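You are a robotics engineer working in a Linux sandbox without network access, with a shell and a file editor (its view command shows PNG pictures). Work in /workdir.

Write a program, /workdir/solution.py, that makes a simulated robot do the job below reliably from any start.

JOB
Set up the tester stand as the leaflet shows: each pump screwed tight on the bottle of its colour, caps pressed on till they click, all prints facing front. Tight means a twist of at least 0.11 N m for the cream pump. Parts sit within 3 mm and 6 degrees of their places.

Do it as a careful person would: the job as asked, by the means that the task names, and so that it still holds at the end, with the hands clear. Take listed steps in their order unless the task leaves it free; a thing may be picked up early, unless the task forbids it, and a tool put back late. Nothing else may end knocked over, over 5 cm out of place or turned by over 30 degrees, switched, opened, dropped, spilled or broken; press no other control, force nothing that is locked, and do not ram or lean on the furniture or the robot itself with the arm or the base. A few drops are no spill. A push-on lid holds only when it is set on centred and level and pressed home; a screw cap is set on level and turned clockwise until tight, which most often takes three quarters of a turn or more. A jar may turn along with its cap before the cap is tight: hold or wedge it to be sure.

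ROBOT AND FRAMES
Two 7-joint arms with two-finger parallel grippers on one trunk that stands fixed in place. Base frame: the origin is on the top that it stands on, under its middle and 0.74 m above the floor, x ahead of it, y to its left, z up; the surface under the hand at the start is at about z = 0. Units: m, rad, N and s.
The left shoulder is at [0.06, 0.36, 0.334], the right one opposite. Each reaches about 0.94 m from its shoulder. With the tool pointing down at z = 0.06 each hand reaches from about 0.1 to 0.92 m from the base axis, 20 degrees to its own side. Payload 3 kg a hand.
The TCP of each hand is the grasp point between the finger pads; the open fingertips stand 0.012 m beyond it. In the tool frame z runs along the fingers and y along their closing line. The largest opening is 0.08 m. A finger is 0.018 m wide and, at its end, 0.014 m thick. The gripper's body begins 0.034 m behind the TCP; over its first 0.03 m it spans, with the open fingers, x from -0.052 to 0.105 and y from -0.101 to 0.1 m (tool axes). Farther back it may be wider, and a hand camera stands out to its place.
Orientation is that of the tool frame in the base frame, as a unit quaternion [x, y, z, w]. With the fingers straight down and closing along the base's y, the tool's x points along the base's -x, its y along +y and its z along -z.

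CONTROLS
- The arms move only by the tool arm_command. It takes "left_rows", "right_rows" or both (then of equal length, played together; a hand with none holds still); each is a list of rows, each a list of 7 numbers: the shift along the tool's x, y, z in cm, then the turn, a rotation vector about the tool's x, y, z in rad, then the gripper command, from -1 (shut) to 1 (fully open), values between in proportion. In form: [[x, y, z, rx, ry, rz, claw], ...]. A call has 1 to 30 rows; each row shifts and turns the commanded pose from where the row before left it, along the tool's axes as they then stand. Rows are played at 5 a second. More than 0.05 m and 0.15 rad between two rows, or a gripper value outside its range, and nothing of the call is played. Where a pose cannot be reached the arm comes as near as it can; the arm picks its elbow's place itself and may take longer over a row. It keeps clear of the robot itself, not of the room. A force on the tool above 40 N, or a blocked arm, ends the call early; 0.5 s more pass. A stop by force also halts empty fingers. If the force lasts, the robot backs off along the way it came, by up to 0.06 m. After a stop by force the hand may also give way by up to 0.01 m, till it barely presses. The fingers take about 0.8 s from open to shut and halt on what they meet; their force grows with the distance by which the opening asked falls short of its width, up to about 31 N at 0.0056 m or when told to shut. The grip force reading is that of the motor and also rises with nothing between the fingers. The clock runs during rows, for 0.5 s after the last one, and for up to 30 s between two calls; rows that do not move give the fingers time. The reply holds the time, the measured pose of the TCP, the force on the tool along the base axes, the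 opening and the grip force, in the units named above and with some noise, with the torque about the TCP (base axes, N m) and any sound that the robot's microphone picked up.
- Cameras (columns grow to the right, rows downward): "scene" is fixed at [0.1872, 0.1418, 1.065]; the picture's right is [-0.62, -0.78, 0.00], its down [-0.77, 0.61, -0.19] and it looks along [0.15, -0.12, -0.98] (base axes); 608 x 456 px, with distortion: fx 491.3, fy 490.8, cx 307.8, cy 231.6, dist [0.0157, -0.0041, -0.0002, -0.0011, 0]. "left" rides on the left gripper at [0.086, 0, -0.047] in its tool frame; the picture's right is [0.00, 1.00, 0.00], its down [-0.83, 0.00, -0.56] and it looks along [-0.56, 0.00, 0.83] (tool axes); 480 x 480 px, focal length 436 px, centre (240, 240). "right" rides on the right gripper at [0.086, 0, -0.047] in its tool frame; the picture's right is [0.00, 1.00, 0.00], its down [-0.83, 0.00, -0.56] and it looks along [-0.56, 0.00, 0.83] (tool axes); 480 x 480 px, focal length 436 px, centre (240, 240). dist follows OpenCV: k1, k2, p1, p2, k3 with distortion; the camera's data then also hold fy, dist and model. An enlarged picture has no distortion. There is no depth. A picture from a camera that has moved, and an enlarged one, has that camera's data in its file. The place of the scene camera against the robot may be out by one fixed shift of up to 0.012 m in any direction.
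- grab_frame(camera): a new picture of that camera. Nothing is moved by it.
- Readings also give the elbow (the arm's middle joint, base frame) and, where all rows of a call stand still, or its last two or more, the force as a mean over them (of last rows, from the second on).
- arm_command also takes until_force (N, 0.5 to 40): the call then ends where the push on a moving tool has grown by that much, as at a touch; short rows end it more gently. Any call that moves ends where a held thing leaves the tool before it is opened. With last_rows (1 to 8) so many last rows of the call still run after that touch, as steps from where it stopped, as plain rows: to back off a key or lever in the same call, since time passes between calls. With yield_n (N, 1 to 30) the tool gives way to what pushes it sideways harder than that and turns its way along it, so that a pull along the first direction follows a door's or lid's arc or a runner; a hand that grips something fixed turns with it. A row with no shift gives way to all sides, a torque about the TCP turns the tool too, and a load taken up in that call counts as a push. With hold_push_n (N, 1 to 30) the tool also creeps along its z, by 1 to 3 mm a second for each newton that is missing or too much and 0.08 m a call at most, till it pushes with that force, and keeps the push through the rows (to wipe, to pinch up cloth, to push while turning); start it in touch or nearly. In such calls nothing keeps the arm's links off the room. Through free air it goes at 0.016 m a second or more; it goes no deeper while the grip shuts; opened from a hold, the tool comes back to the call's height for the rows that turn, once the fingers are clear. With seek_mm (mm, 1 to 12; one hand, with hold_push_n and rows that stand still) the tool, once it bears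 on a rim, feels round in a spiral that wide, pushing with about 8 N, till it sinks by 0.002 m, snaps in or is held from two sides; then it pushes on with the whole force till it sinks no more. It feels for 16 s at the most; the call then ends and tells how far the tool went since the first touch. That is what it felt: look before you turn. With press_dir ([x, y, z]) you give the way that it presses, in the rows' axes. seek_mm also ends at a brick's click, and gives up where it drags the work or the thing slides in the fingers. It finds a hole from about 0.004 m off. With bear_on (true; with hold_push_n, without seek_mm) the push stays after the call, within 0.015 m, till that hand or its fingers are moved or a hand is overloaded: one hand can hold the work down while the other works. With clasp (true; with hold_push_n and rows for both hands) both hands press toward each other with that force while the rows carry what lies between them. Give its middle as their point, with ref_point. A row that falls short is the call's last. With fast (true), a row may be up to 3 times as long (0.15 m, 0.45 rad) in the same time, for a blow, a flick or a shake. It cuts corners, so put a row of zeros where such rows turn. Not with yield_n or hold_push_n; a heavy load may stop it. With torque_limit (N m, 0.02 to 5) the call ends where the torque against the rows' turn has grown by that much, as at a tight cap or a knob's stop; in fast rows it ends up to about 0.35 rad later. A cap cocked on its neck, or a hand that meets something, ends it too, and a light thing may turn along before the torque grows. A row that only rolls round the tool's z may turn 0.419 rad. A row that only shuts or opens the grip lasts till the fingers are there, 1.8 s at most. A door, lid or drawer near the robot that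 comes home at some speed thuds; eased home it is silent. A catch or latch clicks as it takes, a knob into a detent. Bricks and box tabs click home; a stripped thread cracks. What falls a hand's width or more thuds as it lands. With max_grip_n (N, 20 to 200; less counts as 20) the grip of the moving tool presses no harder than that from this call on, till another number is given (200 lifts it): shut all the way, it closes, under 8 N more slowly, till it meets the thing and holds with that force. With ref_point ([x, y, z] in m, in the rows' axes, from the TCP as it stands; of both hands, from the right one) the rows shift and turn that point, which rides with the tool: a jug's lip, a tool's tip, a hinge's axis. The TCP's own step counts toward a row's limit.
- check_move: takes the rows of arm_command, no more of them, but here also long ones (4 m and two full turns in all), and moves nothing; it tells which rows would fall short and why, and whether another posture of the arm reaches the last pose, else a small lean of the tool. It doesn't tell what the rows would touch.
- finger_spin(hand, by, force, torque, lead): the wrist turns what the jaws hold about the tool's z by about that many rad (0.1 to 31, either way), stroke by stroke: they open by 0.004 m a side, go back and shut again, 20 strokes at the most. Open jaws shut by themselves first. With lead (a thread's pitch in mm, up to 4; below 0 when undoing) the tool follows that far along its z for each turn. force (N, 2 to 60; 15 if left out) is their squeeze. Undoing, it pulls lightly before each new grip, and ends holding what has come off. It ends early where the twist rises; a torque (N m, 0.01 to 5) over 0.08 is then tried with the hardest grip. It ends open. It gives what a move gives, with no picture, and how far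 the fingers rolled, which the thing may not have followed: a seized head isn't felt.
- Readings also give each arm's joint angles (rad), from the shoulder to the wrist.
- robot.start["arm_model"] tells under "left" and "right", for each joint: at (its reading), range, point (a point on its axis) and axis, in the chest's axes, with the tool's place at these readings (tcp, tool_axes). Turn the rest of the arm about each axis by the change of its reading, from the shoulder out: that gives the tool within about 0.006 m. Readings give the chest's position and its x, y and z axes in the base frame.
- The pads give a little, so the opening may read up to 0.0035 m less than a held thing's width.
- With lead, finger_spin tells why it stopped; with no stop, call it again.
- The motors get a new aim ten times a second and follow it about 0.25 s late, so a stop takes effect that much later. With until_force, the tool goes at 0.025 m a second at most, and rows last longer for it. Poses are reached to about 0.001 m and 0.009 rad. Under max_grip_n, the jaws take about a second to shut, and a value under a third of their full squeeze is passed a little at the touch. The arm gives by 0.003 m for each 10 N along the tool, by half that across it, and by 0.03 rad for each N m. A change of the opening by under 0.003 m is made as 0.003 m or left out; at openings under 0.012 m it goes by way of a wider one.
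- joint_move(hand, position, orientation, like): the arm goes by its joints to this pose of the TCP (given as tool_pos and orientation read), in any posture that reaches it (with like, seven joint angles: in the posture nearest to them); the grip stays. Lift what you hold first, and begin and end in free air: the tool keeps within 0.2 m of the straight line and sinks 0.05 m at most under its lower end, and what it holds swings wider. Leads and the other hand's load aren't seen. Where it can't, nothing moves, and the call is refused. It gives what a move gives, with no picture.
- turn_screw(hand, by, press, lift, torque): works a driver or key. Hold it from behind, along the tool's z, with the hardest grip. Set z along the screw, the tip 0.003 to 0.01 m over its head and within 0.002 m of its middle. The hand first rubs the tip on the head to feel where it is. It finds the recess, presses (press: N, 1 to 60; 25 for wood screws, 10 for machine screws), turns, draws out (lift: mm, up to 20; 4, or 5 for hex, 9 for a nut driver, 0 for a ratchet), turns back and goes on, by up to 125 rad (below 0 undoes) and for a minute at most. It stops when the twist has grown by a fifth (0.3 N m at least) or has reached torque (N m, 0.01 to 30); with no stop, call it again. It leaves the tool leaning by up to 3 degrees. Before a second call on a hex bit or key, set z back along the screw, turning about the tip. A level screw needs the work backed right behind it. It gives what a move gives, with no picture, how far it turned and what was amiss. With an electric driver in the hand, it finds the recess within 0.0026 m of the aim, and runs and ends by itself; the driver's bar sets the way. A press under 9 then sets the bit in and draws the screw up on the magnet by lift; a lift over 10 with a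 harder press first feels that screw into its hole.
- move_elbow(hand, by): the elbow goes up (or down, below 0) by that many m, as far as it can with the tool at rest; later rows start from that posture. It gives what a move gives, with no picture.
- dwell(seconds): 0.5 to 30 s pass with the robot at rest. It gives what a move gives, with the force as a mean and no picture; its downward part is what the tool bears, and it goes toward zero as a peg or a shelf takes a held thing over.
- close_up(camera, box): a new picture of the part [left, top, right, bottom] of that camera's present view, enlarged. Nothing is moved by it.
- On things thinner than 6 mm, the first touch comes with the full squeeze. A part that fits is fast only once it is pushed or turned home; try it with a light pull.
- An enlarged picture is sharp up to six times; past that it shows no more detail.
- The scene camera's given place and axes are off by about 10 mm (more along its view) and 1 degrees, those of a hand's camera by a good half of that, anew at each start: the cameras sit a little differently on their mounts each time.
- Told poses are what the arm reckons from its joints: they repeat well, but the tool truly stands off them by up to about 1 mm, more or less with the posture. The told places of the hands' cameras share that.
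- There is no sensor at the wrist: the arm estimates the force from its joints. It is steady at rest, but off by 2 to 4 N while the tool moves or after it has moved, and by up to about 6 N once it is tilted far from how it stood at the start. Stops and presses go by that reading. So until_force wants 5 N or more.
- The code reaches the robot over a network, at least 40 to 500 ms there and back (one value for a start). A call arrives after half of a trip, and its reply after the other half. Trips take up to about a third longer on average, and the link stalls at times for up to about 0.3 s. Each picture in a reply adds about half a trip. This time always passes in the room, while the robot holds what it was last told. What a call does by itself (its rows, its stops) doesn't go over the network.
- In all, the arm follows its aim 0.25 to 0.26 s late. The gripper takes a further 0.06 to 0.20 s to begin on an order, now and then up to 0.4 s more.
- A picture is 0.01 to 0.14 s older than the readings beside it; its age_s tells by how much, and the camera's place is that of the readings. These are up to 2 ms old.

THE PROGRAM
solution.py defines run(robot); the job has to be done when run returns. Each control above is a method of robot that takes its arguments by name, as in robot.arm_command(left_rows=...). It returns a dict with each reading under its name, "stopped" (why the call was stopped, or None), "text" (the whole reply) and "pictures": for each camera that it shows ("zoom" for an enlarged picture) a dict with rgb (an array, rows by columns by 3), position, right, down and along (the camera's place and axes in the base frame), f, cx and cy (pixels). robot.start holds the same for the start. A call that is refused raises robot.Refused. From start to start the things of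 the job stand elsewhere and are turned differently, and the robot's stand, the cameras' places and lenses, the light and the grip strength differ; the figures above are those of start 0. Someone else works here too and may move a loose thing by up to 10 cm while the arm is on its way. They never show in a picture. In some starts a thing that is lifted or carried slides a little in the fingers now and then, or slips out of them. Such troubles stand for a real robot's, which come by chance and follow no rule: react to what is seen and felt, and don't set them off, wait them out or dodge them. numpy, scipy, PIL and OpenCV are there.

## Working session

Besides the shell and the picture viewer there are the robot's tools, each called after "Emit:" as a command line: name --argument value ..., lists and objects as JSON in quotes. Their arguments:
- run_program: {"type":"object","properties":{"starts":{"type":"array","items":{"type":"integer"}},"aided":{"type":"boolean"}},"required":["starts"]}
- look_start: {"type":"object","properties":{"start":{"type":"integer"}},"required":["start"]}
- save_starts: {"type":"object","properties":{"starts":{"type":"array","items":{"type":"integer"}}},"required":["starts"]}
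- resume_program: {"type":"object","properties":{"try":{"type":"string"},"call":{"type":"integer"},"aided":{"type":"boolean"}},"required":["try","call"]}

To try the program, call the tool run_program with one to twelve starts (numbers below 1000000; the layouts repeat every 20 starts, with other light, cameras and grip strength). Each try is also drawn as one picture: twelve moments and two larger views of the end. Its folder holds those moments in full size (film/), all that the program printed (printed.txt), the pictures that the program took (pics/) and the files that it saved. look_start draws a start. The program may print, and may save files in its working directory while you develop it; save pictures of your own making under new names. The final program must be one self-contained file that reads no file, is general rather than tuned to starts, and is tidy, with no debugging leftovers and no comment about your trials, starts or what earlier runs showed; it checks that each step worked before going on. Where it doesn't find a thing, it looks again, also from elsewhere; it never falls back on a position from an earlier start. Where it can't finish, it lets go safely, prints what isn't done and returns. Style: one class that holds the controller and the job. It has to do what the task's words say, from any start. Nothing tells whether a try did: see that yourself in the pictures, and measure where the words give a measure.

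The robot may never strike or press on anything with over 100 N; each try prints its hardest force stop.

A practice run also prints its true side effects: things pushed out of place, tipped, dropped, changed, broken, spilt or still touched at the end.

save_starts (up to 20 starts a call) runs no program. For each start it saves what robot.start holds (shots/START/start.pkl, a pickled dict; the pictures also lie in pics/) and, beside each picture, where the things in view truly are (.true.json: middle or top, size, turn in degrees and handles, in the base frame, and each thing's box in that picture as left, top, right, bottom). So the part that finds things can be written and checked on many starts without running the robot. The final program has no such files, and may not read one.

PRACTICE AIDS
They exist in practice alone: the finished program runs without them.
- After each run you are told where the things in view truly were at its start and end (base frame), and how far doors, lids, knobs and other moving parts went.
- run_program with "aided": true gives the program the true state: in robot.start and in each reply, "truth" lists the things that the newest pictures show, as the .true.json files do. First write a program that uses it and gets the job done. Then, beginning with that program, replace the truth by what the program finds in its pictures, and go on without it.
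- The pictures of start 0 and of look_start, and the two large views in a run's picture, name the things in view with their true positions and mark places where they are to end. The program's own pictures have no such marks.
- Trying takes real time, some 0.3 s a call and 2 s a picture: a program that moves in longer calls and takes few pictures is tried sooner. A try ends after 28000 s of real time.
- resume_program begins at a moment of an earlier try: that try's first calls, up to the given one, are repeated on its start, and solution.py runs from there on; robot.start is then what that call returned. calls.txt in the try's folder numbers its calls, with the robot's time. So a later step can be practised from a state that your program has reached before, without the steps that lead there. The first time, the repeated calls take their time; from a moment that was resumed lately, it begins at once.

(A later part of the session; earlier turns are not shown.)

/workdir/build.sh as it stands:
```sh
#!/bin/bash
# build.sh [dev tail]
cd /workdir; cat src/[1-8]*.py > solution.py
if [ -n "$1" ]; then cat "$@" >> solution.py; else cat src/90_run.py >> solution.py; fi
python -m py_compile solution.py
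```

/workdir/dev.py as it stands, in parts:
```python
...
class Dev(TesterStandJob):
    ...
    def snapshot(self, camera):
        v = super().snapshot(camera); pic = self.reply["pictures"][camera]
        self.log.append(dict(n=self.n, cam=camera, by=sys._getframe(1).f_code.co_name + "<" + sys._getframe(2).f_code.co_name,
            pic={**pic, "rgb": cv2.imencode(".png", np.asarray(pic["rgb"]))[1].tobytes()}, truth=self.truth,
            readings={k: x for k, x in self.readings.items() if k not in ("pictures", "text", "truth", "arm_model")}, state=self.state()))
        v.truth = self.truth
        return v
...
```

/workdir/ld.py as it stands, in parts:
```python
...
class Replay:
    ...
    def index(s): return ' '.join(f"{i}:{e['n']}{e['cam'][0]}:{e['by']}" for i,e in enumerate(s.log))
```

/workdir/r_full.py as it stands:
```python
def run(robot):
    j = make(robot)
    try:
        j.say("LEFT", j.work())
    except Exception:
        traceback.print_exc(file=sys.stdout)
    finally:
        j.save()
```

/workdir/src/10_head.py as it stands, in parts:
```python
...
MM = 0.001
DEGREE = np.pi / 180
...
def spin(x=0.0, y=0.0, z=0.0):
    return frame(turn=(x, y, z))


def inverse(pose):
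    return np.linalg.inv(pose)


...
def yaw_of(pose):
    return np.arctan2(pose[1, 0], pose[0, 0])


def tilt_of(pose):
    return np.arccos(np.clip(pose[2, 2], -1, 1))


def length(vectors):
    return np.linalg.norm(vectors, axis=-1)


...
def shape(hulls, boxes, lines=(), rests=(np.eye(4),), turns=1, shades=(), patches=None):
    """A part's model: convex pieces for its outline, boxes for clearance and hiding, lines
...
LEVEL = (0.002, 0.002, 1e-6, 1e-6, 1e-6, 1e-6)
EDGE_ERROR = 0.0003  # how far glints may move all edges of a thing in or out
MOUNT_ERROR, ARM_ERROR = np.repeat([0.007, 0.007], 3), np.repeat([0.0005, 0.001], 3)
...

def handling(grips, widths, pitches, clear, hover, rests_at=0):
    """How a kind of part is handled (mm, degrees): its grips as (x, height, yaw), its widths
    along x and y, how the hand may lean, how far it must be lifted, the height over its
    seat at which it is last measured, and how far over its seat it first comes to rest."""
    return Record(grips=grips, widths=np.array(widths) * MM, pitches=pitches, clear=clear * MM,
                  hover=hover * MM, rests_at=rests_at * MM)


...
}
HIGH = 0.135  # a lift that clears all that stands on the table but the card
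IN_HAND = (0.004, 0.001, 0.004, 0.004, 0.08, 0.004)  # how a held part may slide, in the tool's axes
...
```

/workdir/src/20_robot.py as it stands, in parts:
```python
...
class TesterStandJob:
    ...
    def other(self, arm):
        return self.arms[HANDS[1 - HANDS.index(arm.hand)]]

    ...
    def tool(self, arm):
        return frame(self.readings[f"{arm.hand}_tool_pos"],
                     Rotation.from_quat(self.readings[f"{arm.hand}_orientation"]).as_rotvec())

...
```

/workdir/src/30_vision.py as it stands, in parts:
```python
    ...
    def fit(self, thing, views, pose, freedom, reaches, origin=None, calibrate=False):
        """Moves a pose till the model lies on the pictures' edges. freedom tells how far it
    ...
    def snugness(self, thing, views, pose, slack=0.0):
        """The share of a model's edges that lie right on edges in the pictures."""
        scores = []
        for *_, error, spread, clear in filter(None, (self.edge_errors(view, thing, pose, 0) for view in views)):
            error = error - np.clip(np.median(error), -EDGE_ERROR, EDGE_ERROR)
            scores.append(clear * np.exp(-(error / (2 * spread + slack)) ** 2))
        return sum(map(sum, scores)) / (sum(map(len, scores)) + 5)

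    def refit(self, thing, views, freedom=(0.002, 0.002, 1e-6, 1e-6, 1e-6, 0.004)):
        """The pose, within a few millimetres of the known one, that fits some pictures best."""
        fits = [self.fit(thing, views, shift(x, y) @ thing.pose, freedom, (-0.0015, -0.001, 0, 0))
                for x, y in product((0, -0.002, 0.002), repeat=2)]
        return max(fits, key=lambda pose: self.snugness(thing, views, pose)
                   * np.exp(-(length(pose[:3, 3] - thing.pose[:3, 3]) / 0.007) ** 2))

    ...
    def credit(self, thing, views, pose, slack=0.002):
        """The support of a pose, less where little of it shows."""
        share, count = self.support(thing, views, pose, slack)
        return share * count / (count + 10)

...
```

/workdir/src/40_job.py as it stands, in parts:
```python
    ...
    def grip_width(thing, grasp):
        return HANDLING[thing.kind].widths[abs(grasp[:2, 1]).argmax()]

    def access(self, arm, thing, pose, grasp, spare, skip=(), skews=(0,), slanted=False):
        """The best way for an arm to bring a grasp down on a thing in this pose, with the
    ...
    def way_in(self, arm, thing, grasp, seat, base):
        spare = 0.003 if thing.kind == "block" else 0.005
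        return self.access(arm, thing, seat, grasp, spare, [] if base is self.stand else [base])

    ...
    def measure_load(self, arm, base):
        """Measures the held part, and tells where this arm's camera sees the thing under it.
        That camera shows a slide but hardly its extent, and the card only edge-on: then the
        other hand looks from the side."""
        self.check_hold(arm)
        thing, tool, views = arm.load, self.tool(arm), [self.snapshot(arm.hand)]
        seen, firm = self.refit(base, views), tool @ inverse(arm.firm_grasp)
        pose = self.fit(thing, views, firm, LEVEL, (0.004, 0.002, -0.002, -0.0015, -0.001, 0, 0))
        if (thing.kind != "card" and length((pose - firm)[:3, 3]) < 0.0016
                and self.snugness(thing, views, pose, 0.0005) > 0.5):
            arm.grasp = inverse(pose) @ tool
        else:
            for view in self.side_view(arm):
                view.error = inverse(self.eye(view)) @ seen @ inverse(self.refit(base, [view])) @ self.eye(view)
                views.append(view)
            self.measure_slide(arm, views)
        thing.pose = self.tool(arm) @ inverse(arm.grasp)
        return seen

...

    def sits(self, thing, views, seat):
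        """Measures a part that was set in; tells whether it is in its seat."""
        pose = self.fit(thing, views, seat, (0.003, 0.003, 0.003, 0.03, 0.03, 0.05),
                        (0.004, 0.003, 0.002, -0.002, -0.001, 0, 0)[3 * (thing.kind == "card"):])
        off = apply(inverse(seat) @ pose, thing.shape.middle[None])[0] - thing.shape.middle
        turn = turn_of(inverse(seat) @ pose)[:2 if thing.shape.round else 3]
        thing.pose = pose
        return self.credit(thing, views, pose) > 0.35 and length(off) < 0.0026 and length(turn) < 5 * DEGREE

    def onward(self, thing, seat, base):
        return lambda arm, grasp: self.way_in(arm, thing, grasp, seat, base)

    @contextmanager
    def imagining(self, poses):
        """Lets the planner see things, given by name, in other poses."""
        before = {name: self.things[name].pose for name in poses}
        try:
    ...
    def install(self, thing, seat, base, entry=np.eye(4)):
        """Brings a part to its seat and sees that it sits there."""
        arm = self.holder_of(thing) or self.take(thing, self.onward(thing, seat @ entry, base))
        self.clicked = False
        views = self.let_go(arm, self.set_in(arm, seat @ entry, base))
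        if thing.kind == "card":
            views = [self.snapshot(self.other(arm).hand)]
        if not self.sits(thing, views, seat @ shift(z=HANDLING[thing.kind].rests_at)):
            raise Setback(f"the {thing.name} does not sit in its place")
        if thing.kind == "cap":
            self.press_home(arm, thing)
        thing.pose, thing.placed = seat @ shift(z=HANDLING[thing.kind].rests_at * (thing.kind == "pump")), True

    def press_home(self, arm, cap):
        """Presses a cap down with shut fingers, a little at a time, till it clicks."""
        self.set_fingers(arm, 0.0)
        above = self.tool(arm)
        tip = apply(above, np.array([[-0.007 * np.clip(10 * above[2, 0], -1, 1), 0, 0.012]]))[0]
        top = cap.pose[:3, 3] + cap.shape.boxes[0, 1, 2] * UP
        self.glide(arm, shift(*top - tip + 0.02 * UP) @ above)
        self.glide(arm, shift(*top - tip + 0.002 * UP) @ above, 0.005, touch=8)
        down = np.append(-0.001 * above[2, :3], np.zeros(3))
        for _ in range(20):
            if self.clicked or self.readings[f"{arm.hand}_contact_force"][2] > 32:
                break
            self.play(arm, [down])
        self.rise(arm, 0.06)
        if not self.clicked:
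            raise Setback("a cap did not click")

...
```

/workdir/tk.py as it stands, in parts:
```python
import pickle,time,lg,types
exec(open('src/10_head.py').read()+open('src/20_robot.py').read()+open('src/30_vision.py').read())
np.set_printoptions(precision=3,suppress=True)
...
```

```bash
cd /workdir; python - <<'E'
import re
def sub(f,a,b,c=1):
    s=open(f).read(); assert s.count(a)>=1,(f,a); open(f,'w').write(s.replace(a,b) if c==0 else s.replace(a,b,c))
H='src/10_head.py'; J='src/40_job.py'
s=open(H).read()
a=s.index('def handling('); b=s.index('HIGH = 0.135')
s=s[:a]+'''def handling(grips, pitches, clear, hover, spare, rests_at=0):
    """How a kind of part is handled (mm, degrees): its grips as (x, height, yaw), how the hand
    may lean, how far it must be lifted, the height over its seat at which it is last measured,
    how far each finger opens there, and how far over its seat it first comes to rest."""
    return Record(grips=grips, pitches=pitches, clear=clear * MM, hover=hover * MM, spare=spare * MM,
                  rests_at=rests_at * MM)


HANDLING = {
    "bottle": handling([(0, 72, yaw) for yaw in (0, 90, 180, 270)], (0, 15, 30, 45, 60), 55, 30, 5),
    "pump": handling([(0, 14.5, 0)], (0, 15, 25, 35, 45), 90, 80, 7, 8),
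    "cap": handling([(0, 20, 0)], (0, 15, 30, 45), 50, 30, 8, 1.8),
    "block": handling([(x, 26, yaw) for x in (-42.5, 42.5, 0) for yaw in (0, 180)], (0, 15, 30, 45), 75, 14, 3),
    "card": handling([(x, 170, yaw) for x in (0, -30, 30, -55, 55, -80, 80) for yaw in (0, 180)],
                     (0, 15), 55, 30, 1.7),
}
'''+s[b:]
open(H,'w').write(s)
sub(J,'''        return HANDLING[thing.kind].widths[abs(grasp[:2, 1]).argmax()]''','''        extent = np.ptp(thing.shape.boxes[0], axis=0)
        return extent[abs(grasp[:3, 1]).argmax()]''')
sub(J,'''        spare = 0.003 if thing.kind == "block" else 0.005
        return self.access(arm, thing, seat, grasp, spare, [] if base is self.stand else [base])''',
'''        return self.access(arm, thing, seat, grasp, HANDLING[thing.kind].spare, [] if base is self.stand else [base])''')
sub(J,'''        if (thing.kind != "card" and length((pose - firm)[:3, 3]) < 0.0016
''','''        slide = (pose - firm)[:3, 3] @ tool[:3, :3]
        if (thing.kind != "card" and length(slide * [1, 0.5, 1]) < 0.0016
''')
s=open(J).read()
a=s.index('    def sits('); b=s.index('    def onward(')
s=s[:a]+'''    def sits(self, thing, views, seat):
        """Whether a part that was let go stands upright in its seat. The card has play to lean."""
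        thing.pose = seat
        if thing.kind == "card":
            seat = self.refit(self.stand, views) @ inverse(self.stand.pose) @ seat
            fits = [self.fit(thing, views, seat @ spin(x=lean), LEANING, (-0.002, -0.0015, -0.001, 0, 0), seat)
                    for lean in np.linspace(-2.5, 2.5, 5) * DEGREE]
            pose = max(fits, key=lambda fit: self.snugness(thing, views, fit, EDGE_ERROR))
        else:
            pose = self.refit(thing, views, (0.002, 0.002, 1e-6, 1e-6, 1e-6, 0.03))
        thing.lost = self.snugness(thing, views, pose, EDGE_ERROR) < 0.62 or self.credit(thing, views, pose) < 0.3
        off = inverse(seat) @ pose
        return (not thing.lost and length(off[:3, 3]) < 0.004 and tilt_of(off) < 1.8 * DEGREE
                and (thing.shape.round or abs(yaw_of(off)) < 5 * DEGREE))

'''+s[b:]
open(J,'w').write(s)
sub(J,'''        if thing.kind == "card":
            views = [self.snapshot(self.other(arm).hand)]
''','')
sub(J,'''        top = cap.pose[:3, 3] + cap''','''        top = cap.pose[:3, 3] + cap''')
sub(H,'EDGE_ERROR = ','LEANING = (0.001, 0.0003, 1e-6, 0.02, 1e-6, 0.002)\nEDGE_ERROR = ')
E
sed -n '/def hand_balls/,/return np.concatenate(parts)/p' src/20_robot.py; ./build.sh dev.py r_full.py
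```

```text
    def hand_balls(opening, load=None, grasp=None):
        """Balls round the fingers, the hand and its load, in the tool frame."""
        half = opening / MM / 2
        parts = [grid(xs, (-half - out, half + out), zs, radius) for xs, out, zs, radius in (
            ((-3, 3), 6, (6, -2), 6), ([0], 9.5, [-12], 9.5), ((0,), 14, [-25], 13))] + [HAND]
        for low, high in load.shape.boxes / MM if load else ():
            radius = max(6, min(high - low) / 2)
            balls = grid(*(np.linspace(a + radius * 0.7, b - radius * 0.7, int((b - a) / radius / 2.5) + 2)
                           for a, b in zip(low, high)), radius)
            parts.append(np.column_stack([apply(inverse(grasp), balls[:, :3]), balls[:, 3]]))
        return np.concatenate(parts)
```

Emit:
run_program --starts '[4,5,9,11,12,13,14,15,16,17,18,19]' --aided true

```text
start 4: the program ran to its end; ended at 1008 s after 501 calls; force stops 0; side effects: none; picture: runs/017_start4/film.png
truly, at the start (base frame, m): hand cream bottle middle [0.112, -0.035, 0.048], turned 89.0 degrees; hand cream bottle middle [0.03, 0.09, 0.048], turned -36.0 degrees; hand cream bottle middle [0.205, -0.093, 0.048], turned -28.0 degrees; poster card middle [0.271, 0.135, 0.098], turned -71.0 degrees; price block middle [0.378, -0.418, 0.013], turned 171.0 degrees; cream pump middle [0.705, -0.307, 0.064], turned -43.0 degrees; dust cap middle [0.617, -0.362, 0.015], turned -10.0 degrees; cream pump middle [0.624, -0.232, 0.064], turned -43.0 degrees; dust cap middle [0.521, -0.492, 0.015], turned 174.0 degrees; cream pump middle [0.664, -0.269, 0.064], turned -43.0 degrees; dust cap middle [0.677, -0.402, 0.015], turned -82.0 degrees; leaflet middle [0.625, 0.059, 0.273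], turned -45.0 degrees; pump rack middle [0.664, -0.269, 0.037], turned -43.0 degrees
truly, at the end (base frame, m): hand cream bottle middle [0.336, -0.109, 0.06], turned -44.0 degrees; hand cream bottle middle [0.396, -0.17, 0.06], turned -44.0 degrees; hand cream bottle middle [0.456, -0.23, 0.06], turned -44.0 degrees; poster card middle [0.439, -0.127, 0.102], turned -45.0 degrees; price block middle [0.358, -0.209, 0.025], turned -45.0 degrees; cream pump middle [0.336, -0.109, 0.084], turned -153.0 degrees; dust cap middle [0.336, -0.109, 0.126], turned 39.0 degrees; cream pump middle [0.396, -0.17, 0.084], turned 136.0 degrees; dust cap middle [0.396, -0.17, 0.126], turned -134.0 degrees; cream pump middle [0.456, -0.23, 0.084], turned 117.0 degrees; dust cap middle [0.456, -0.23, 0.126], turned -56.0 degrees; leaflet middle [0.625, 0.059, 0.273], turned -45.0 degrees; card rest middle [0.271, 0.135, 0.016], turned -71.0 degrees; pump rack middle [0.665, -0.269, 0.037], turned -43.0 degrees
Setback: the right arm finds no clear way.
Setback: the right arm's move was refused: it found no way there; nothing moved.
[497 1008s] LEFT []
[497 1008s] real 1147s cpu 86s pictures 100

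start 5: the program ran to its end; ended at 1071 s after 506 calls; force stops 0; side effects: none; picture: runs/017_start5/film.png
truly, at the start (base frame, m): hand cream bottle middle [0.303, 0.21, 0.048], turned -76.0 degrees; hand cream bottle middle [0.23, 0.182, 0.048], turned -6.0 degrees; hand cream bottle middle [0.369, 0.155, 0.048], turned 147.0 degrees; poster card middle [0.54, 0.097, 0.098], turned -79.0 degrees; price block middle [0.253, 0.066, 0.013], turned -106.0 degrees; cream pump middle [0.379, -0.477, 0.064], turned -104.0 degrees; dust cap middle [0.268, -0.32, 0.015], turned -69.0 degrees; cream pump middle [0.406, -0.37, 0.064], turned -104.0 degrees; dust cap middle [0.276, -0.369, 0.015], turned -101.0 degrees; cream pump middle [0.393, -0.424, 0.064], turned -104.0 degrees; dust cap middle [0.265, -0.437, 0.015], turned -120.0 degrees; leaflet middle [0.683, -0.113, 0.273], turned -91.0 degrees; pump rack middle [0.393, -0.424, 0.037], turned -104.0 degrees; card rest middle [0.54, 0.097, 0.016], turned -79.0 degrees
truly, at the end (base frame, m): hand cream bottle middle [0.36, -0.015, 0.06], turned -90.0 degrees; hand cream bottle middle [0.36, -0.1, 0.06], turned -90.0 degrees; hand cream bottle middle [0.36, -0.185, 0.06], turned -91.0 degrees; poster card middle [0.42, -0.1, 0.102], turned -90.0 degrees; price block middle [0.306, -0.1, 0.025], turned -90.0 degrees; cream pump middle [0.36, -0.015, 0.084], turned 149.0 degrees; dust cap middle [0.36, -0.1, 0.126], turned 75.0 degrees; cream pump middle [0.36, -0.1, 0.084], turned 120.0 degrees; dust cap middle [0.36, -0.015, 0.126], turned 105.0 degrees; cream pump middle [0.36, -0.185, 0.084], turned 115.0 degrees; dust cap middle [0.36, -0.185, 0.126], turned 30.0 degrees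; leaflet middle [0.683, -0.113, 0.273], turned -91.0 degrees; card rest middle [0.538, 0.096, 0.016], turned -79.0 degrees
Setback: the right arm's move was refused: it found no way there; nothing moved.
[498 1070s] LEFT []
[498 1070s] real 1186s cpu 77s pictures 100

start 9: the program ran to its end; ended at 1031 s after 574 calls; force stops 0; side effects: none; picture: runs/017_start9/film.png
truly, at the start (base frame, m): hand cream bottle middle [0.07, 0.128, 0.048], turned 119.0 degrees; hand cream bottle middle [-0.038, 0.16, 0.048], turned -78.0 degrees; hand cream bottle middle [0.08, -0.09, 0.048], turned 145.0 degrees; poster card middle [0.213, 0.187, 0.098], turned -28.0 degrees; price block middle [0.451, -0.023, 0.013], turned 136.0 degrees; cream pump middle [0.603, -0.277, 0.064], turned -11.0 degrees; dust cap middle [0.387, -0.286, 0.015], turned -65.0 degrees; cream pump middle [0.495, -0.256, 0.064], turned -11.0 degrees; dust cap middle [0.416, -0.366, 0.015], turned -40.0 degrees; cream pump middle [0.549, -0.267, 0.064], turned -11.0 degrees; dust cap middle [0.49, -0.46, 0.015], turned -42.0 degrees; leaflet middle [0.554, 0.13, 0.273], turned -45.0 degrees; pump rack middle [0.549, -0.267, 0.037], turned -11.0 degrees
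truly, at the end (base frame, m): hand cream bottle middle [0.265, -0.038, 0.06], turned -45.0 degrees; hand cream bottle middle [0.326, -0.099, 0.06], turned -45.0 degrees; hand cream bottle middle [0.385, -0.159, 0.06], turned -44.0 degrees; poster card middle [0.367, -0.056, 0.102], turned -45.0 degrees; price block middle [0.287, -0.138, 0.025], turned 135.0 degrees; cream pump middle [0.265, -0.038, 0.084], turned -135.0 degrees; dust cap middle [0.326, -0.099, 0.126], turned -33.0 degrees; cream pump middle [0.326, -0.099, 0.084], turned -152.0 degrees; dust cap middle [0.265, -0.038, 0.126], turned 10.0 degrees; cream pump middle [0.385, -0.159, 0.084], turned 152.0 degrees; dust cap middle [0.385, -0.159, 0.126], turned -5.0 degrees; leaflet middle [0.554, 0.13, 0.273], turned -45.0 degrees; card rest middle [0.212, 0.186, 0.016], turned -28.0 degrees; pump rack middle [0.549, -0.267, 0.037], turned -11.0 degrees
[568 1031s] LEFT []
[568 1031s] real 1252s cpu 147s pictures 111

start 11: the program ran to its end; ended at 609 s after 300 calls; force stops 0; side effects: none; picture: runs/017_start11/film.png
truly, at the start (base frame, m): hand cream bottle middle [0.251, 0.534, 0.048], turned -96.0 degrees; hand cream bottle middle [0.275, 0.677, 0.048], turned -32.0 degrees; hand cream bottle middle [0.315, 0.425, 0.048], turned -37.0 degrees; poster card middle [0.425, 0.55, 0.098], turned -73.0 degrees; price block middle [0.427, 0.379, 0.013], turned -179.0 degrees; cream pump middle [0.51, -0.103, 0.064], turned -84.0 degrees; cream pump middle [0.498, 0.006, 0.064], turned -84.0 degrees; dust cap middle [0.416, -0.144, 0.015], turned -8.0 degrees; cream pump middle [0.504, -0.048, 0.064], turned -84.0 degrees; leaflet middle [0.684, 0.2, 0.273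], turned -90.0 degrees; pump rack middle [0.504, -0.048, 0.037], turned -84.0 degrees; card rest middle [0.425, 0.55, 0.016], turned -73.0 degrees
truly, at the end (base frame, m): hand cream bottle middle [0.251, 0.534, 0.048], turned -96.0 degrees; hand cream bottle middle [0.275, 0.677, 0.048], turned -32.0 degrees; hand cream bottle middle [0.315, 0.425, 0.048], turned -37.0 degrees; poster card middle [0.425, 0.55, 0.098], turned -73.0 degrees; price block middle [0.078, 0.52, 0.01], turned -13.0 degrees; cream pump middle [0.51, -0.103, 0.064], turned -84.0 degrees; cream pump middle [0.498, 0.006, 0.064], turned -84.0 degrees; dust cap middle [0.416, -0.144, 0.015], turned -8.0 degrees; cream pump middle [0.504, -0.048, 0.064], turned -84.0 degrees; dust cap middle [0.347, -0.162, 0.015], turned -64.0 degrees; card rest middle [0.425, 0.55, 0.016], turned -73.0 degrees
Setback: the fingers did not close on the block.
Setback: the left arm's move was refused: it found no way there; nothing moved.
Setback: the left arm's move was refused: it found no way there; nothing moved.
Setback: the left arm's move was refused: it found no way there; nothing moved.
Setback: the left arm's move was refused: it found no way there; nothing moved.
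[71 205s] FAILED free_block []
Setback: the green bottle does not stay where it was seen.
Setback: the green bottle does not stay where it was seen.
Setback: the green bottle does not stay where it was seen.
Setback: the green bottle does not stay where it was seen.
Setback: the green bottle does not stay where it was seen.
[288 609s] FAILED install green bottle left err [ 0.4  0.3 -0.5] yaw -0.5 tilt 0.0/0
[288 609s] LEFT ['the green bottle in its socket', 'the pink bottle in its socket', 'the orange bottle in its socket', 'the green pump on its bottle', 'the green pump screwed tight', 'the pink pump on its bottle', 'the pink pump screwed tight', 'the orange pump on its bottle', 'the orange pump screwed tight', 'a cap on the green pump', 'a cap on the pink pump', 'a cap on the orange pump', 'the price block in its slot', 'the card in its slot']
[288 609s] real 916s cpu 252s pictures 112

start 12: the program ran to its end; ended at 541 s after 274 calls; force stops 0; side effects: none; picture: runs/017_start12/film.png
truly, at the start (base frame, m): hand cream bottle middle [0.212, 0.134, 0.048], turned -42.0 degrees; hand cream bottle middle [0.418, 0.338, 0.048], turned -104.0 degrees; hand cream bottle middle [0.282, 0.06, 0.048], turned -146.0 degrees; poster card middle [0.508, 0.208, 0.098], turned -78.0 degrees; price block middle [0.208, -0.055, 0.013], turned 89.0 degrees; cream pump middle [0.464, -0.403, 0.064], turned -97.0 degrees; dust cap middle [0.261, -0.313, 0.015], turned -89.0 degrees; cream pump middle [0.477, -0.294, 0.064], turned -97.0 degrees; dust cap middle [0.212, -0.318, 0.015], turned -100.0 degrees; cream pump middle [0.47, -0.349, 0.064], turned -97.0 degrees; dust cap middle [0.359, -0.426, 0.015], turned -113.0 degrees; leaflet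 middle [0.684, -0.1, 0.273], turned -90.0 degrees; pump rack middle [0.47, -0.349, 0.037], turned -97.0 degrees; card rest middle [0.508, 0.208, 0.016], turned -78.0 degrees
truly, at the end (base frame, m): hand cream bottle middle [0.162, 0.2, 0.016], turned -167.0 degrees; hand cream bottle middle [0.418, 0.338, 0.048], turned -104.0 degrees; hand cream bottle middle [0.282, 0.06, 0.048], turned -146.0 degrees; price block middle [0.208, -0.055, 0.013], turned 89.0 degrees; cream pump middle [0.464, -0.403, 0.064], turned -97.0 degrees; dust cap middle [0.261, -0.313, 0.015], turned -89.0 degrees; cream pump middle [0.477, -0.294, 0.064], turned -97.0 degrees; dust cap middle [0.212, -0.318, 0.015], turned -100.0 degrees; cream pump middle [0.47, -0.349, 0.064], turned -97.0 degrees; dust cap middle [0.359, -0.426, 0.015], turned -113.0 degrees; pump rack middle [0.47, -0.349, 0.037], turned -97.0 degrees; leaflet middle [0.684, -0.1, 0.273], turned -90.0 degrees
[58 91s] STOP arm_command stopped in row 5 (right hand): the held thing left the tool; the commanded pose is now the measured one
Setback: the green bottle slipped out of the fingers.
Setback: the green bottle was not found.
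Setback: the green bottle was not found.
Setback: the green bottle was not found.
Setback: the green bottle was not found.
[274 540s] FAILED install green bottle left 
[274 540s] LEFT ['the green bottle in its socket', 'the pink bottle in its socket', 'the orange bottle in its socket', 'the green pump on its bottle', 'the green pump screwed tight', 'the pink pump on its bottle', 'the pink pump screwed tight', 'the orange pump on its bottle', 'the orange pump screwed tight', 'a cap on the green pump', 'a cap on the pink pump', 'a cap on the orange pump', 'the price block in its slot', 'the card in its slot']
[274 540s] real 670s cpu 72s pictures 111

start 13: the program ran to its end; ended at 970 s after 471 calls; force stops 0; side effects: ts cover2 is still touched; picture: runs/017_start13/film.png
truly, at the start (base frame, m): hand cream bottle middle [0.165, -0.14, 0.048], turned 11.0 degrees; hand cream bottle middle [0.076, 0.063, 0.048], turned 164.0 degrees; hand cream bottle middle [0.219, -0.085, 0.048], turned 146.0 degrees; poster card middle [0.211, 0.081, 0.098], turned -46.0 degrees; price block middle [0.34, -0.31, 0.013], turned 110.0 degrees; cream pump middle [0.658, -0.375, 0.064], turned -69.0 degrees; dust cap middle [0.456, -0.459, 0.015], turned -24.0 degrees; cream pump middle [0.619, -0.272, 0.064], turned -69.0 degrees; dust cap middle [0.497, -0.406, 0.015], turned -67.0 degrees; cream pump middle [0.638, -0.324, 0.064], turned -69.0 degrees; dust cap middle [0.567, -0.438, 0.015], turned -30.0 degrees; leaflet middle [0.638, 0.047, 0.273], turned -46.0 degrees; pump rack middle [0.638, -0.324, 0.037], turned -69.0 degrees; card rest middle [0.211, 0.081, 0.016], turned -46.0 degrees
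truly, at the end (base frame, m): hand cream bottle middle [0.336, -0.109, 0.06], turned -44.0 degrees; hand cream bottle middle [0.396, -0.169, 0.06], turned -45.0 degrees; hand cream bottle middle [0.456, -0.229, 0.06], turned -45.0 degrees; poster card middle [0.211, 0.081, 0.098], turned -46.0 degrees; price block middle [0.34, -0.31, 0.013], turned 110.0 degrees; cream pump middle [0.336, -0.109, 0.084], turned 138.0 degrees; dust cap middle [0.396, -0.169, 0.126], turned 27.0 degrees; cream pump middle [0.396, -0.169, 0.084], turned 133.0 degrees; dust cap middle [0.336, -0.109, 0.126], turned -16.0 degrees; cream pump middle [0.456, -0.229, 0.084], turned 67.0 degrees; dust cap middle [0.462, -0.238, 0.203], turned -66.0 degrees; pump rack middle [0.638, -0.324, 0.037], turned -69.0 degrees; leaflet middle [0.638, 0.047, 0.273], turned -46.0 degrees
Setback: the cap 3 stopped 14 mm short of its seat.
Setback: the cap 3 stopped 14 mm short of its seat.
Setback: the cap 3 stopped 14 mm short of its seat.
Setback: the cap 3 stopped 14 mm short of its seat.
Setback: the cap 3 stopped 14 mm short of its seat.
[471 970s] FAILED install cap 3 right err [-6.1  0.1 52.7] tilt 0.6/38
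[471 970s] LEFT ['a cap on the orange pump', 'the price block in its slot', 'the card in its slot']
[471 970s] real 1201s cpu 77s pictures 95

start 14: the program ran to its end; ended at 1237 s after 741 calls; force stops 0; side effects: ts card is still touched; picture: runs/017_start14/film.png
truly, at the start (base frame, m): hand cream bottle middle [0.362, 0.34, 0.048], turned -80.0 degrees; hand cream bottle middle [0.193, 0.108, 0.048], turned -46.0 degrees; poster card middle [0.552, 0.27, 0.098], turned -84.0 degrees; price block middle [0.17, -0.117, 0.013], turned 90.0 degrees; cream pump middle [0.491, -0.315, 0.064], turned -121.0 degrees; dust cap middle [0.384, -0.302, 0.015], turned 72.0 degrees; cream pump middle [0.548, -0.221, 0.064], turned -121.0 degrees; dust cap middle [0.341, -0.191, 0.015], turned -79.0 degrees; cream pump middle [0.52, -0.268, 0.064], turned -121.0 degrees; dust cap middle [0.318, -0.339, 0.015], turned -81.0 degrees; leaflet middle [0.684, 0.0, 0.273], turned -90.0 degrees; card rest middle [0.554, 0.27, 0.016], turned -84.0 degrees; pump rack middle [0.52, -0.268, 0.037], turned -121.0 degrees
truly, at the end (base frame, m): hand cream bottle middle [0.36, 0.085, 0.06], turned -90.0 degrees; hand cream bottle middle [0.36, -0.001, 0.06], turned -90.0 degrees; hand cream bottle middle [0.36, -0.085, 0.06], turned -90.0 degrees; poster card middle [0.421, -0.028, 0.229], turned -90.0 degrees; price block middle [0.306, 0.0, 0.025], turned -90.0 degrees; cream pump middle [0.36, 0.085, 0.084], turned 121.0 degrees; dust cap middle [0.36, -0.085, 0.126], turned 93.0 degrees; cream pump middle [0.36, -0.001, 0.084], turned 102.0 degrees; dust cap middle [0.36, -0.001, 0.126], turned -130.0 degrees; cream pump middle [0.36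, -0.085, 0.084], turned -164.0 degrees; dust cap middle [0.36, 0.085, 0.126], turned -58.0 degrees; leaflet middle [0.684, 0.0, 0.273], turned -90.0 degrees; pump rack middle [0.519, -0.268, 0.037], turned -120.0 degrees; card rest middle [0.55, 0.27, 0.016], turned -84.0 degrees
[63 108s] STOP arm_command stopped in row 7 (right hand): the held thing left the tool; the commanded pose is now the measured one
[63 108s] heard thud
Setback: the green bottle slipped out of the fingers.
Setback: the card does not stay where it was seen.
Setback: the card does not stay where it was seen.
Setback: the card does not stay where it was seen.
Setback: the card stopped 4 mm short of its seat.
Setback: the card stopped 7 mm short of its seat.
[741 1237s] FAILED install card right err [ 1.9 29.  91.4] yaw 0.2 tilt 0.3/0
[741 1237s] LEFT ['the card in its slot']
[741 1237s] real 1374s cpu 121s pictures 188

start 15: the program ran to its end; ended at 707 s after 346 calls; force stops 0; side effects: none; picture: runs/017_start15/film.png
truly, at the start (base frame, m): hand cream bottle middle [0.288, 0.102, 0.048], turned -28.0 degrees; hand cream bottle middle [0.309, 0.178, 0.048], turned -136.0 degrees; hand cream bottle middle [0.33, 0.042, 0.048], turned 5.0 degrees; poster card middle [0.491, 0.105, 0.098], turned -53.0 degrees; price block middle [0.256, -0.054, 0.013], turned -91.0 degrees; cream pump middle [0.368, -0.543, 0.064], turned -118.0 degrees; dust cap middle [0.277, -0.415, 0.015], turned -77.0 degrees; cream pump middle [0.42, -0.446, 0.064], turned -118.0 degrees; dust cap middle [0.284, -0.47, 0.015], turned -71.0 degrees; cream pump middle [0.394, -0.495, 0.064], turned -118.0 degrees; dust cap middle [0.27, -0.565, 0.015], turned -101.0 degrees; leaflet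 middle [0.68, -0.197, 0.273], turned -89.0 degrees; pump rack middle [0.394, -0.495, 0.037], turned -118.0 degrees; card rest middle [0.491, 0.105, 0.016], turned -53.0 degrees
truly, at the end (base frame, m): hand cream bottle middle [0.36, -0.115, 0.06], turned -90.0 degrees; hand cream bottle middle [0.36, -0.2, 0.06], turned -88.0 degrees; hand cream bottle middle [0.36, -0.285, 0.06], turned -89.0 degrees; poster card middle [0.491, 0.105, 0.098], turned -53.0 degrees; price block middle [0.256, -0.054, 0.013], turned -91.0 degrees; cream pump middle [0.36, -0.115, 0.084], turned 120.0 degrees; dust cap middle [0.253, -0.381, 0.014], turned -115.0 degrees; cream pump middle [0.36, -0.2, 0.084], turned 110.0 degrees; dust cap middle [0.284, -0.47, 0.015], turned -71.0 degrees; cream pump middle [0.36, -0.285, 0.084], turned 54.0 degrees; dust cap middle [0.27, -0.565, 0.015], turned -101.0 degrees; pump rack middle [0.394, -0.495, 0.037], turned -118.0 degrees; leaflet middle [0.68, -0.197, 0.273], turned -89.0 degrees
[341 694s] STOP arm_command stopped in row 5 (left hand): the held thing left the tool; the commanded pose is now the measured one
Setback: the cap 1 slipped out of the fingers.
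Setback: no arm can take the cap 1 to its place.
Setback: no arm can take the cap 1 to its place.
Setback: no arm can take the cap 1 to its place.
Setback: no arm can take the cap 1 to its place.
[346 707s] FAILED install cap 1 left err [103.4  33.4   0.5] tilt 0.0/90
[346 707s] LEFT ['a cap on the green pump', 'a cap on the pink pump', 'a cap on the orange pump', 'the price block in its slot', 'the card in its slot']
[346 707s] real 959s cpu 116s pictures 70

start 16: the program did not end by itself; ended at 70 s after 44 calls; force stops 0; side effects: none; picture: runs/017_start16/film.png
truly, at the start (base frame, m): hand cream bottle middle [0.335, 0.219, 0.048], turned -81.0 degrees; hand cream bottle middle [0.423, 0.322, 0.048], turned -2.0 degrees; hand cream bottle middle [0.289, 0.092, 0.048], turned -20.0 degrees; poster card middle [0.498, 0.175, 0.098], turned -60.0 degrees; price block middle [0.102, 0.116, 0.013], turned -67.0 degrees; cream pump middle [0.481, -0.379, 0.064], turned -121.0 degrees; dust cap middle [0.2, -0.317, 0.015], turned -67.0 degrees; cream pump middle [0.538, -0.285, 0.064], turned -121.0 degrees; dust cap middle [0.392, -0.427, 0.015], turned -89.0 degrees; cream pump middle [0.509, -0.332, 0.064], turned -121.0 degrees; dust cap middle [0.365, -0.493, 0.015], turned 84.0 degrees; leaflet middle [0.683, -0.062, 0.273], turned -90.0 degrees; pump rack middle [0.509, -0.332, 0.037], turned -121.0 degrees; card rest middle [0.498, 0.175, 0.016], turned -60.0 degrees
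truly, at the end (base frame, m): hand cream bottle middle [0.335, 0.219, 0.048], turned -81.0 degrees; hand cream bottle middle [0.423, 0.322, 0.048], turned -2.0 degrees; hand cream bottle middle [0.289, 0.092, 0.048], turned -20.0 degrees; poster card middle [0.498, 0.175, 0.098], turned -60.0 degrees; price block middle [0.102, 0.116, 0.013], turned -67.0 degrees; cream pump middle [0.481, -0.379, 0.064], turned -121.0 degrees; dust cap middle [0.2, -0.317, 0.015], turned -67.0 degrees; cream pump middle [0.538, -0.285, 0.064], turned -121.0 degrees; dust cap middle [0.392, -0.427, 0.015], turned -89.0 degrees; cream pump middle [0.509, -0.332, 0.064], turned -121.0 degrees; dust cap middle [0.365, -0.493, 0.015], turned 84.0 degrees; pump rack middle [0.509, -0.332, 0.037], turned -121.0 degrees

start 17: the program ran to its end; ended at 1014 s after 504 calls; force stops 0; side effects: none; picture: runs/017_start17/film.png
truly, at the start (base frame, m): hand cream bottle middle [0.347, 0.095, 0.048], turned 21.0 degrees; poster card middle [0.521, 0.092, 0.098], turned -96.0 degrees; price block middle [0.162, 0.134, 0.013], turned -170.0 degrees; cream pump middle [0.387, -0.402, 0.064], turned -123.0 degrees; dust cap middle [0.198, -0.227, 0.015], turned -124.0 degrees; cream pump middle [0.447, -0.309, 0.064], turned -123.0 degrees; dust cap middle [0.28, -0.371, 0.015], turned -115.0 degrees; cream pump middle [0.417, -0.356, 0.064], turned -123.0 degrees; dust cap middle [0.305, -0.511, 0.015], turned -121.0 degrees; leaflet middle [0.687, -0.059, 0.273], turned -90.0 degrees; pump rack middle [0.417, -0.356, 0.037], turned -123.0 degrees; card rest middle [0.521, 0.092, 0.016], turned -96.0 degrees
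truly, at the end (base frame, m): hand cream bottle middle [0.36, -0.015, 0.06], turned -90.0 degrees; hand cream bottle middle [0.36, -0.1, 0.06], turned -89.0 degrees; hand cream bottle middle [0.36, -0.185, 0.06], turned -90.0 degrees; poster card middle [0.42, -0.1, 0.102], turned -90.0 degrees; price block middle [0.306, -0.1, 0.025], turned -90.0 degrees; cream pump middle [0.36, -0.015, 0.084], turned 111.0 degrees; dust cap middle [0.36, -0.185, 0.126], turned -93.0 degrees; cream pump middle [0.36, -0.1, 0.084], turned 107.0 degrees; dust cap middle [0.36, -0.015, 0.126], turned 59.0 degrees; cream pump middle [0.36, -0.185, 0.084], turned 87.0 degrees; dust cap middle [0.36, -0.1, 0.126], turned -11.0 degrees; leaflet middle [0.687, -0.059, 0.273], turned -90.0 degrees; pump rack middle [0.417, -0.356, 0.037], turned -123.0 degrees; card rest middle [0.52, 0.092, 0.016], turned -96.0 degrees
[502 1014s] LEFT []
[502 1014s] real 1148s cpu 92s pictures 99

start 18: the program ran to its end; ended at 741 s after 389 calls; force stops 0; side effects: none; picture: runs/017_start18/film.png
truly, at the start (base frame, m): hand cream bottle middle [0.196, 0.038, 0.048], turned -87.0 degrees; hand cream bottle middle [0.33, 0.129, 0.048], turned 173.0 degrees; hand cream bottle middle [0.272, 0.014, 0.048], turned -39.0 degrees; price block middle [0.245, -0.137, 0.013], turned 105.0 degrees; cream pump middle [0.53, -0.515, 0.064], turned -69.0 degrees; dust cap middle [0.336, -0.419, 0.015], turned -101.0 degrees; cream pump middle [0.491, -0.413, 0.064], turned -69.0 degrees; dust cap middle [0.338, -0.552, 0.015], turned -76.0 degrees; cream pump middle [0.51, -0.464, 0.064], turned -69.0 degrees; dust cap middle [0.238, -0.578, 0.015], turned -82.0 degrees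; leaflet middle [0.684, -0.2, 0.273], turned -90.0 degrees; pump rack middle [0.51, -0.464, 0.037], turned -69.0 degrees
truly, at the end (base frame, m): hand cream bottle middle [0.36, -0.115, 0.06], turned -89.0 degrees; hand cream bottle middle [0.36, -0.2, 0.06], turned -88.0 degrees; hand cream bottle middle [0.36, -0.285, 0.06], turned -88.0 degrees; poster card middle [0.456, 0.061, 0.098], turned -57.0 degrees; price block middle [0.245, -0.137, 0.013], turned 105.0 degrees; cream pump middle [0.36, -0.115, 0.084], turned -168.0 degrees; dust cap middle [0.36, -0.115, 0.126], turned -60.0 degrees; cream pump middle [0.36, -0.2, 0.084], turned 174.0 degrees; dust cap middle [0.359, -0.532, 0.015], turned -62.0 degrees; cream pump middle [0.36, -0.285, 0.084], turned -75.0 degrees; dust cap middle [0.238, -0.578, 0.015], turned -82.0 degrees; leaflet middle [0.684, -0.2, 0.273], turned -90.0 degrees; card rest middle [0.456, 0.061, 0.016], turned -57.0 degrees; pump rack middle [0.51, -0.464, 0.037], turned -69.0 degrees
[385 734s] STOP joint_move stopped (right hand): the held thing left the tool; the commanded pose is now the measured one
Setback: the right arm was stopped on its way: stopped (right hand): the held thing left the tool; the commanded pose is now the measured one.
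Setback: the cap 2 slipped out of the fingers.
Setback: no arm can take the cap 2 to its place.
Setback: no arm can take the cap 2 to its place.
Setback: no arm can take the cap 2 to its place.
[389 741s] FAILED install cap 2 right err [ -8.3 197.1  -0.5] tilt 0.0/180
[389 741s] LEFT ['a cap on the pink pump', 'a cap on the orange pump', 'the price block in its slot', 'the card in its slot']
[389 741s] real 970s cpu 113s pictures 78

start 19: the program ran to its end; ended at 254 s after 112 calls; force stops 0; side effects: none; picture: runs/017_start19/film.png
truly, at the start (base frame, m): hand cream bottle middle [0.209, 0.321, 0.048], turned -67.0 degrees; hand cream bottle middle [0.377, 0.407, 0.048], turned -162.0 degrees; hand cream bottle middle [0.246, 0.051, 0.048], turned 101.0 degrees; poster card middle [0.479, 0.248, 0.098], turned -71.0 degrees; price block middle [0.149, 0.119, 0.013], turned 107.0 degrees; cream pump middle [0.436, -0.375, 0.064], turned -85.0 degrees; dust cap middle [0.191, -0.237, 0.015], turned -109.0 degrees; cream pump middle [0.427, -0.266, 0.064], turned -85.0 degrees; dust cap middle [0.283, -0.221, 0.015], turned 110.0 degrees; cream pump middle [0.432, -0.321, 0.064], turned -85.0 degrees; dust cap middle [0.32, -0.303, 0.015], turned 110.0 degrees; leaflet middle [0.678, -0.007, 0.273], turned -90.0 degrees; pump rack middle [0.432, -0.321, 0.037], turned -85.0 degrees; card rest middle [0.479, 0.248, 0.016], turned -71.0 degrees
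truly, at the end (base frame, m): hand cream bottle middle [0.209, 0.321, 0.048], turned -67.0 degrees; hand cream bottle middle [0.246, 0.051, 0.048], turned 101.0 degrees; poster card middle [0.479, 0.248, 0.098], turned -71.0 degrees; price block middle [0.149, 0.119, 0.013], turned 107.0 degrees; dust cap middle [0.191, -0.237, 0.015], turned -109.0 degrees; dust cap middle [0.283, -0.221, 0.015], turned 110.0 degrees; dust cap middle [0.32, -0.303, 0.015], turned 110.0 degrees; card rest middle [0.479, 0.248, 0.016], turned -71.0 degrees
Setback: the fingers did not close on the green bottle.
Setback: the fingers did not close on the green bottle.
Setback: the fingers did not close on the green bottle.
Setback: the fingers did not close on the green bottle.
Setback: the fingers did not close on the green bottle.
[112 254s] FAILED install green bottle right err [-0.5 -0.1 -0.5] yaw 0.7 tilt 0.0/0
[112 254s] LEFT ['the green bottle in its socket', 'the pink bottle in its socket', 'the orange bottle in its socket', 'the green pump on its bottle', 'the green pump screwed tight', 'the pink pump on its bottle', 'the pink pump screwed tight', 'the orange pump on its bottle', 'the orange pump screwed tight', 'a cap on the green pump', 'a cap on the pink pump', 'a cap on the orange pump', 'the price block in its slot', 'the card in its slot']
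[112 254s] real 416s cpu 59s pictures 32
```

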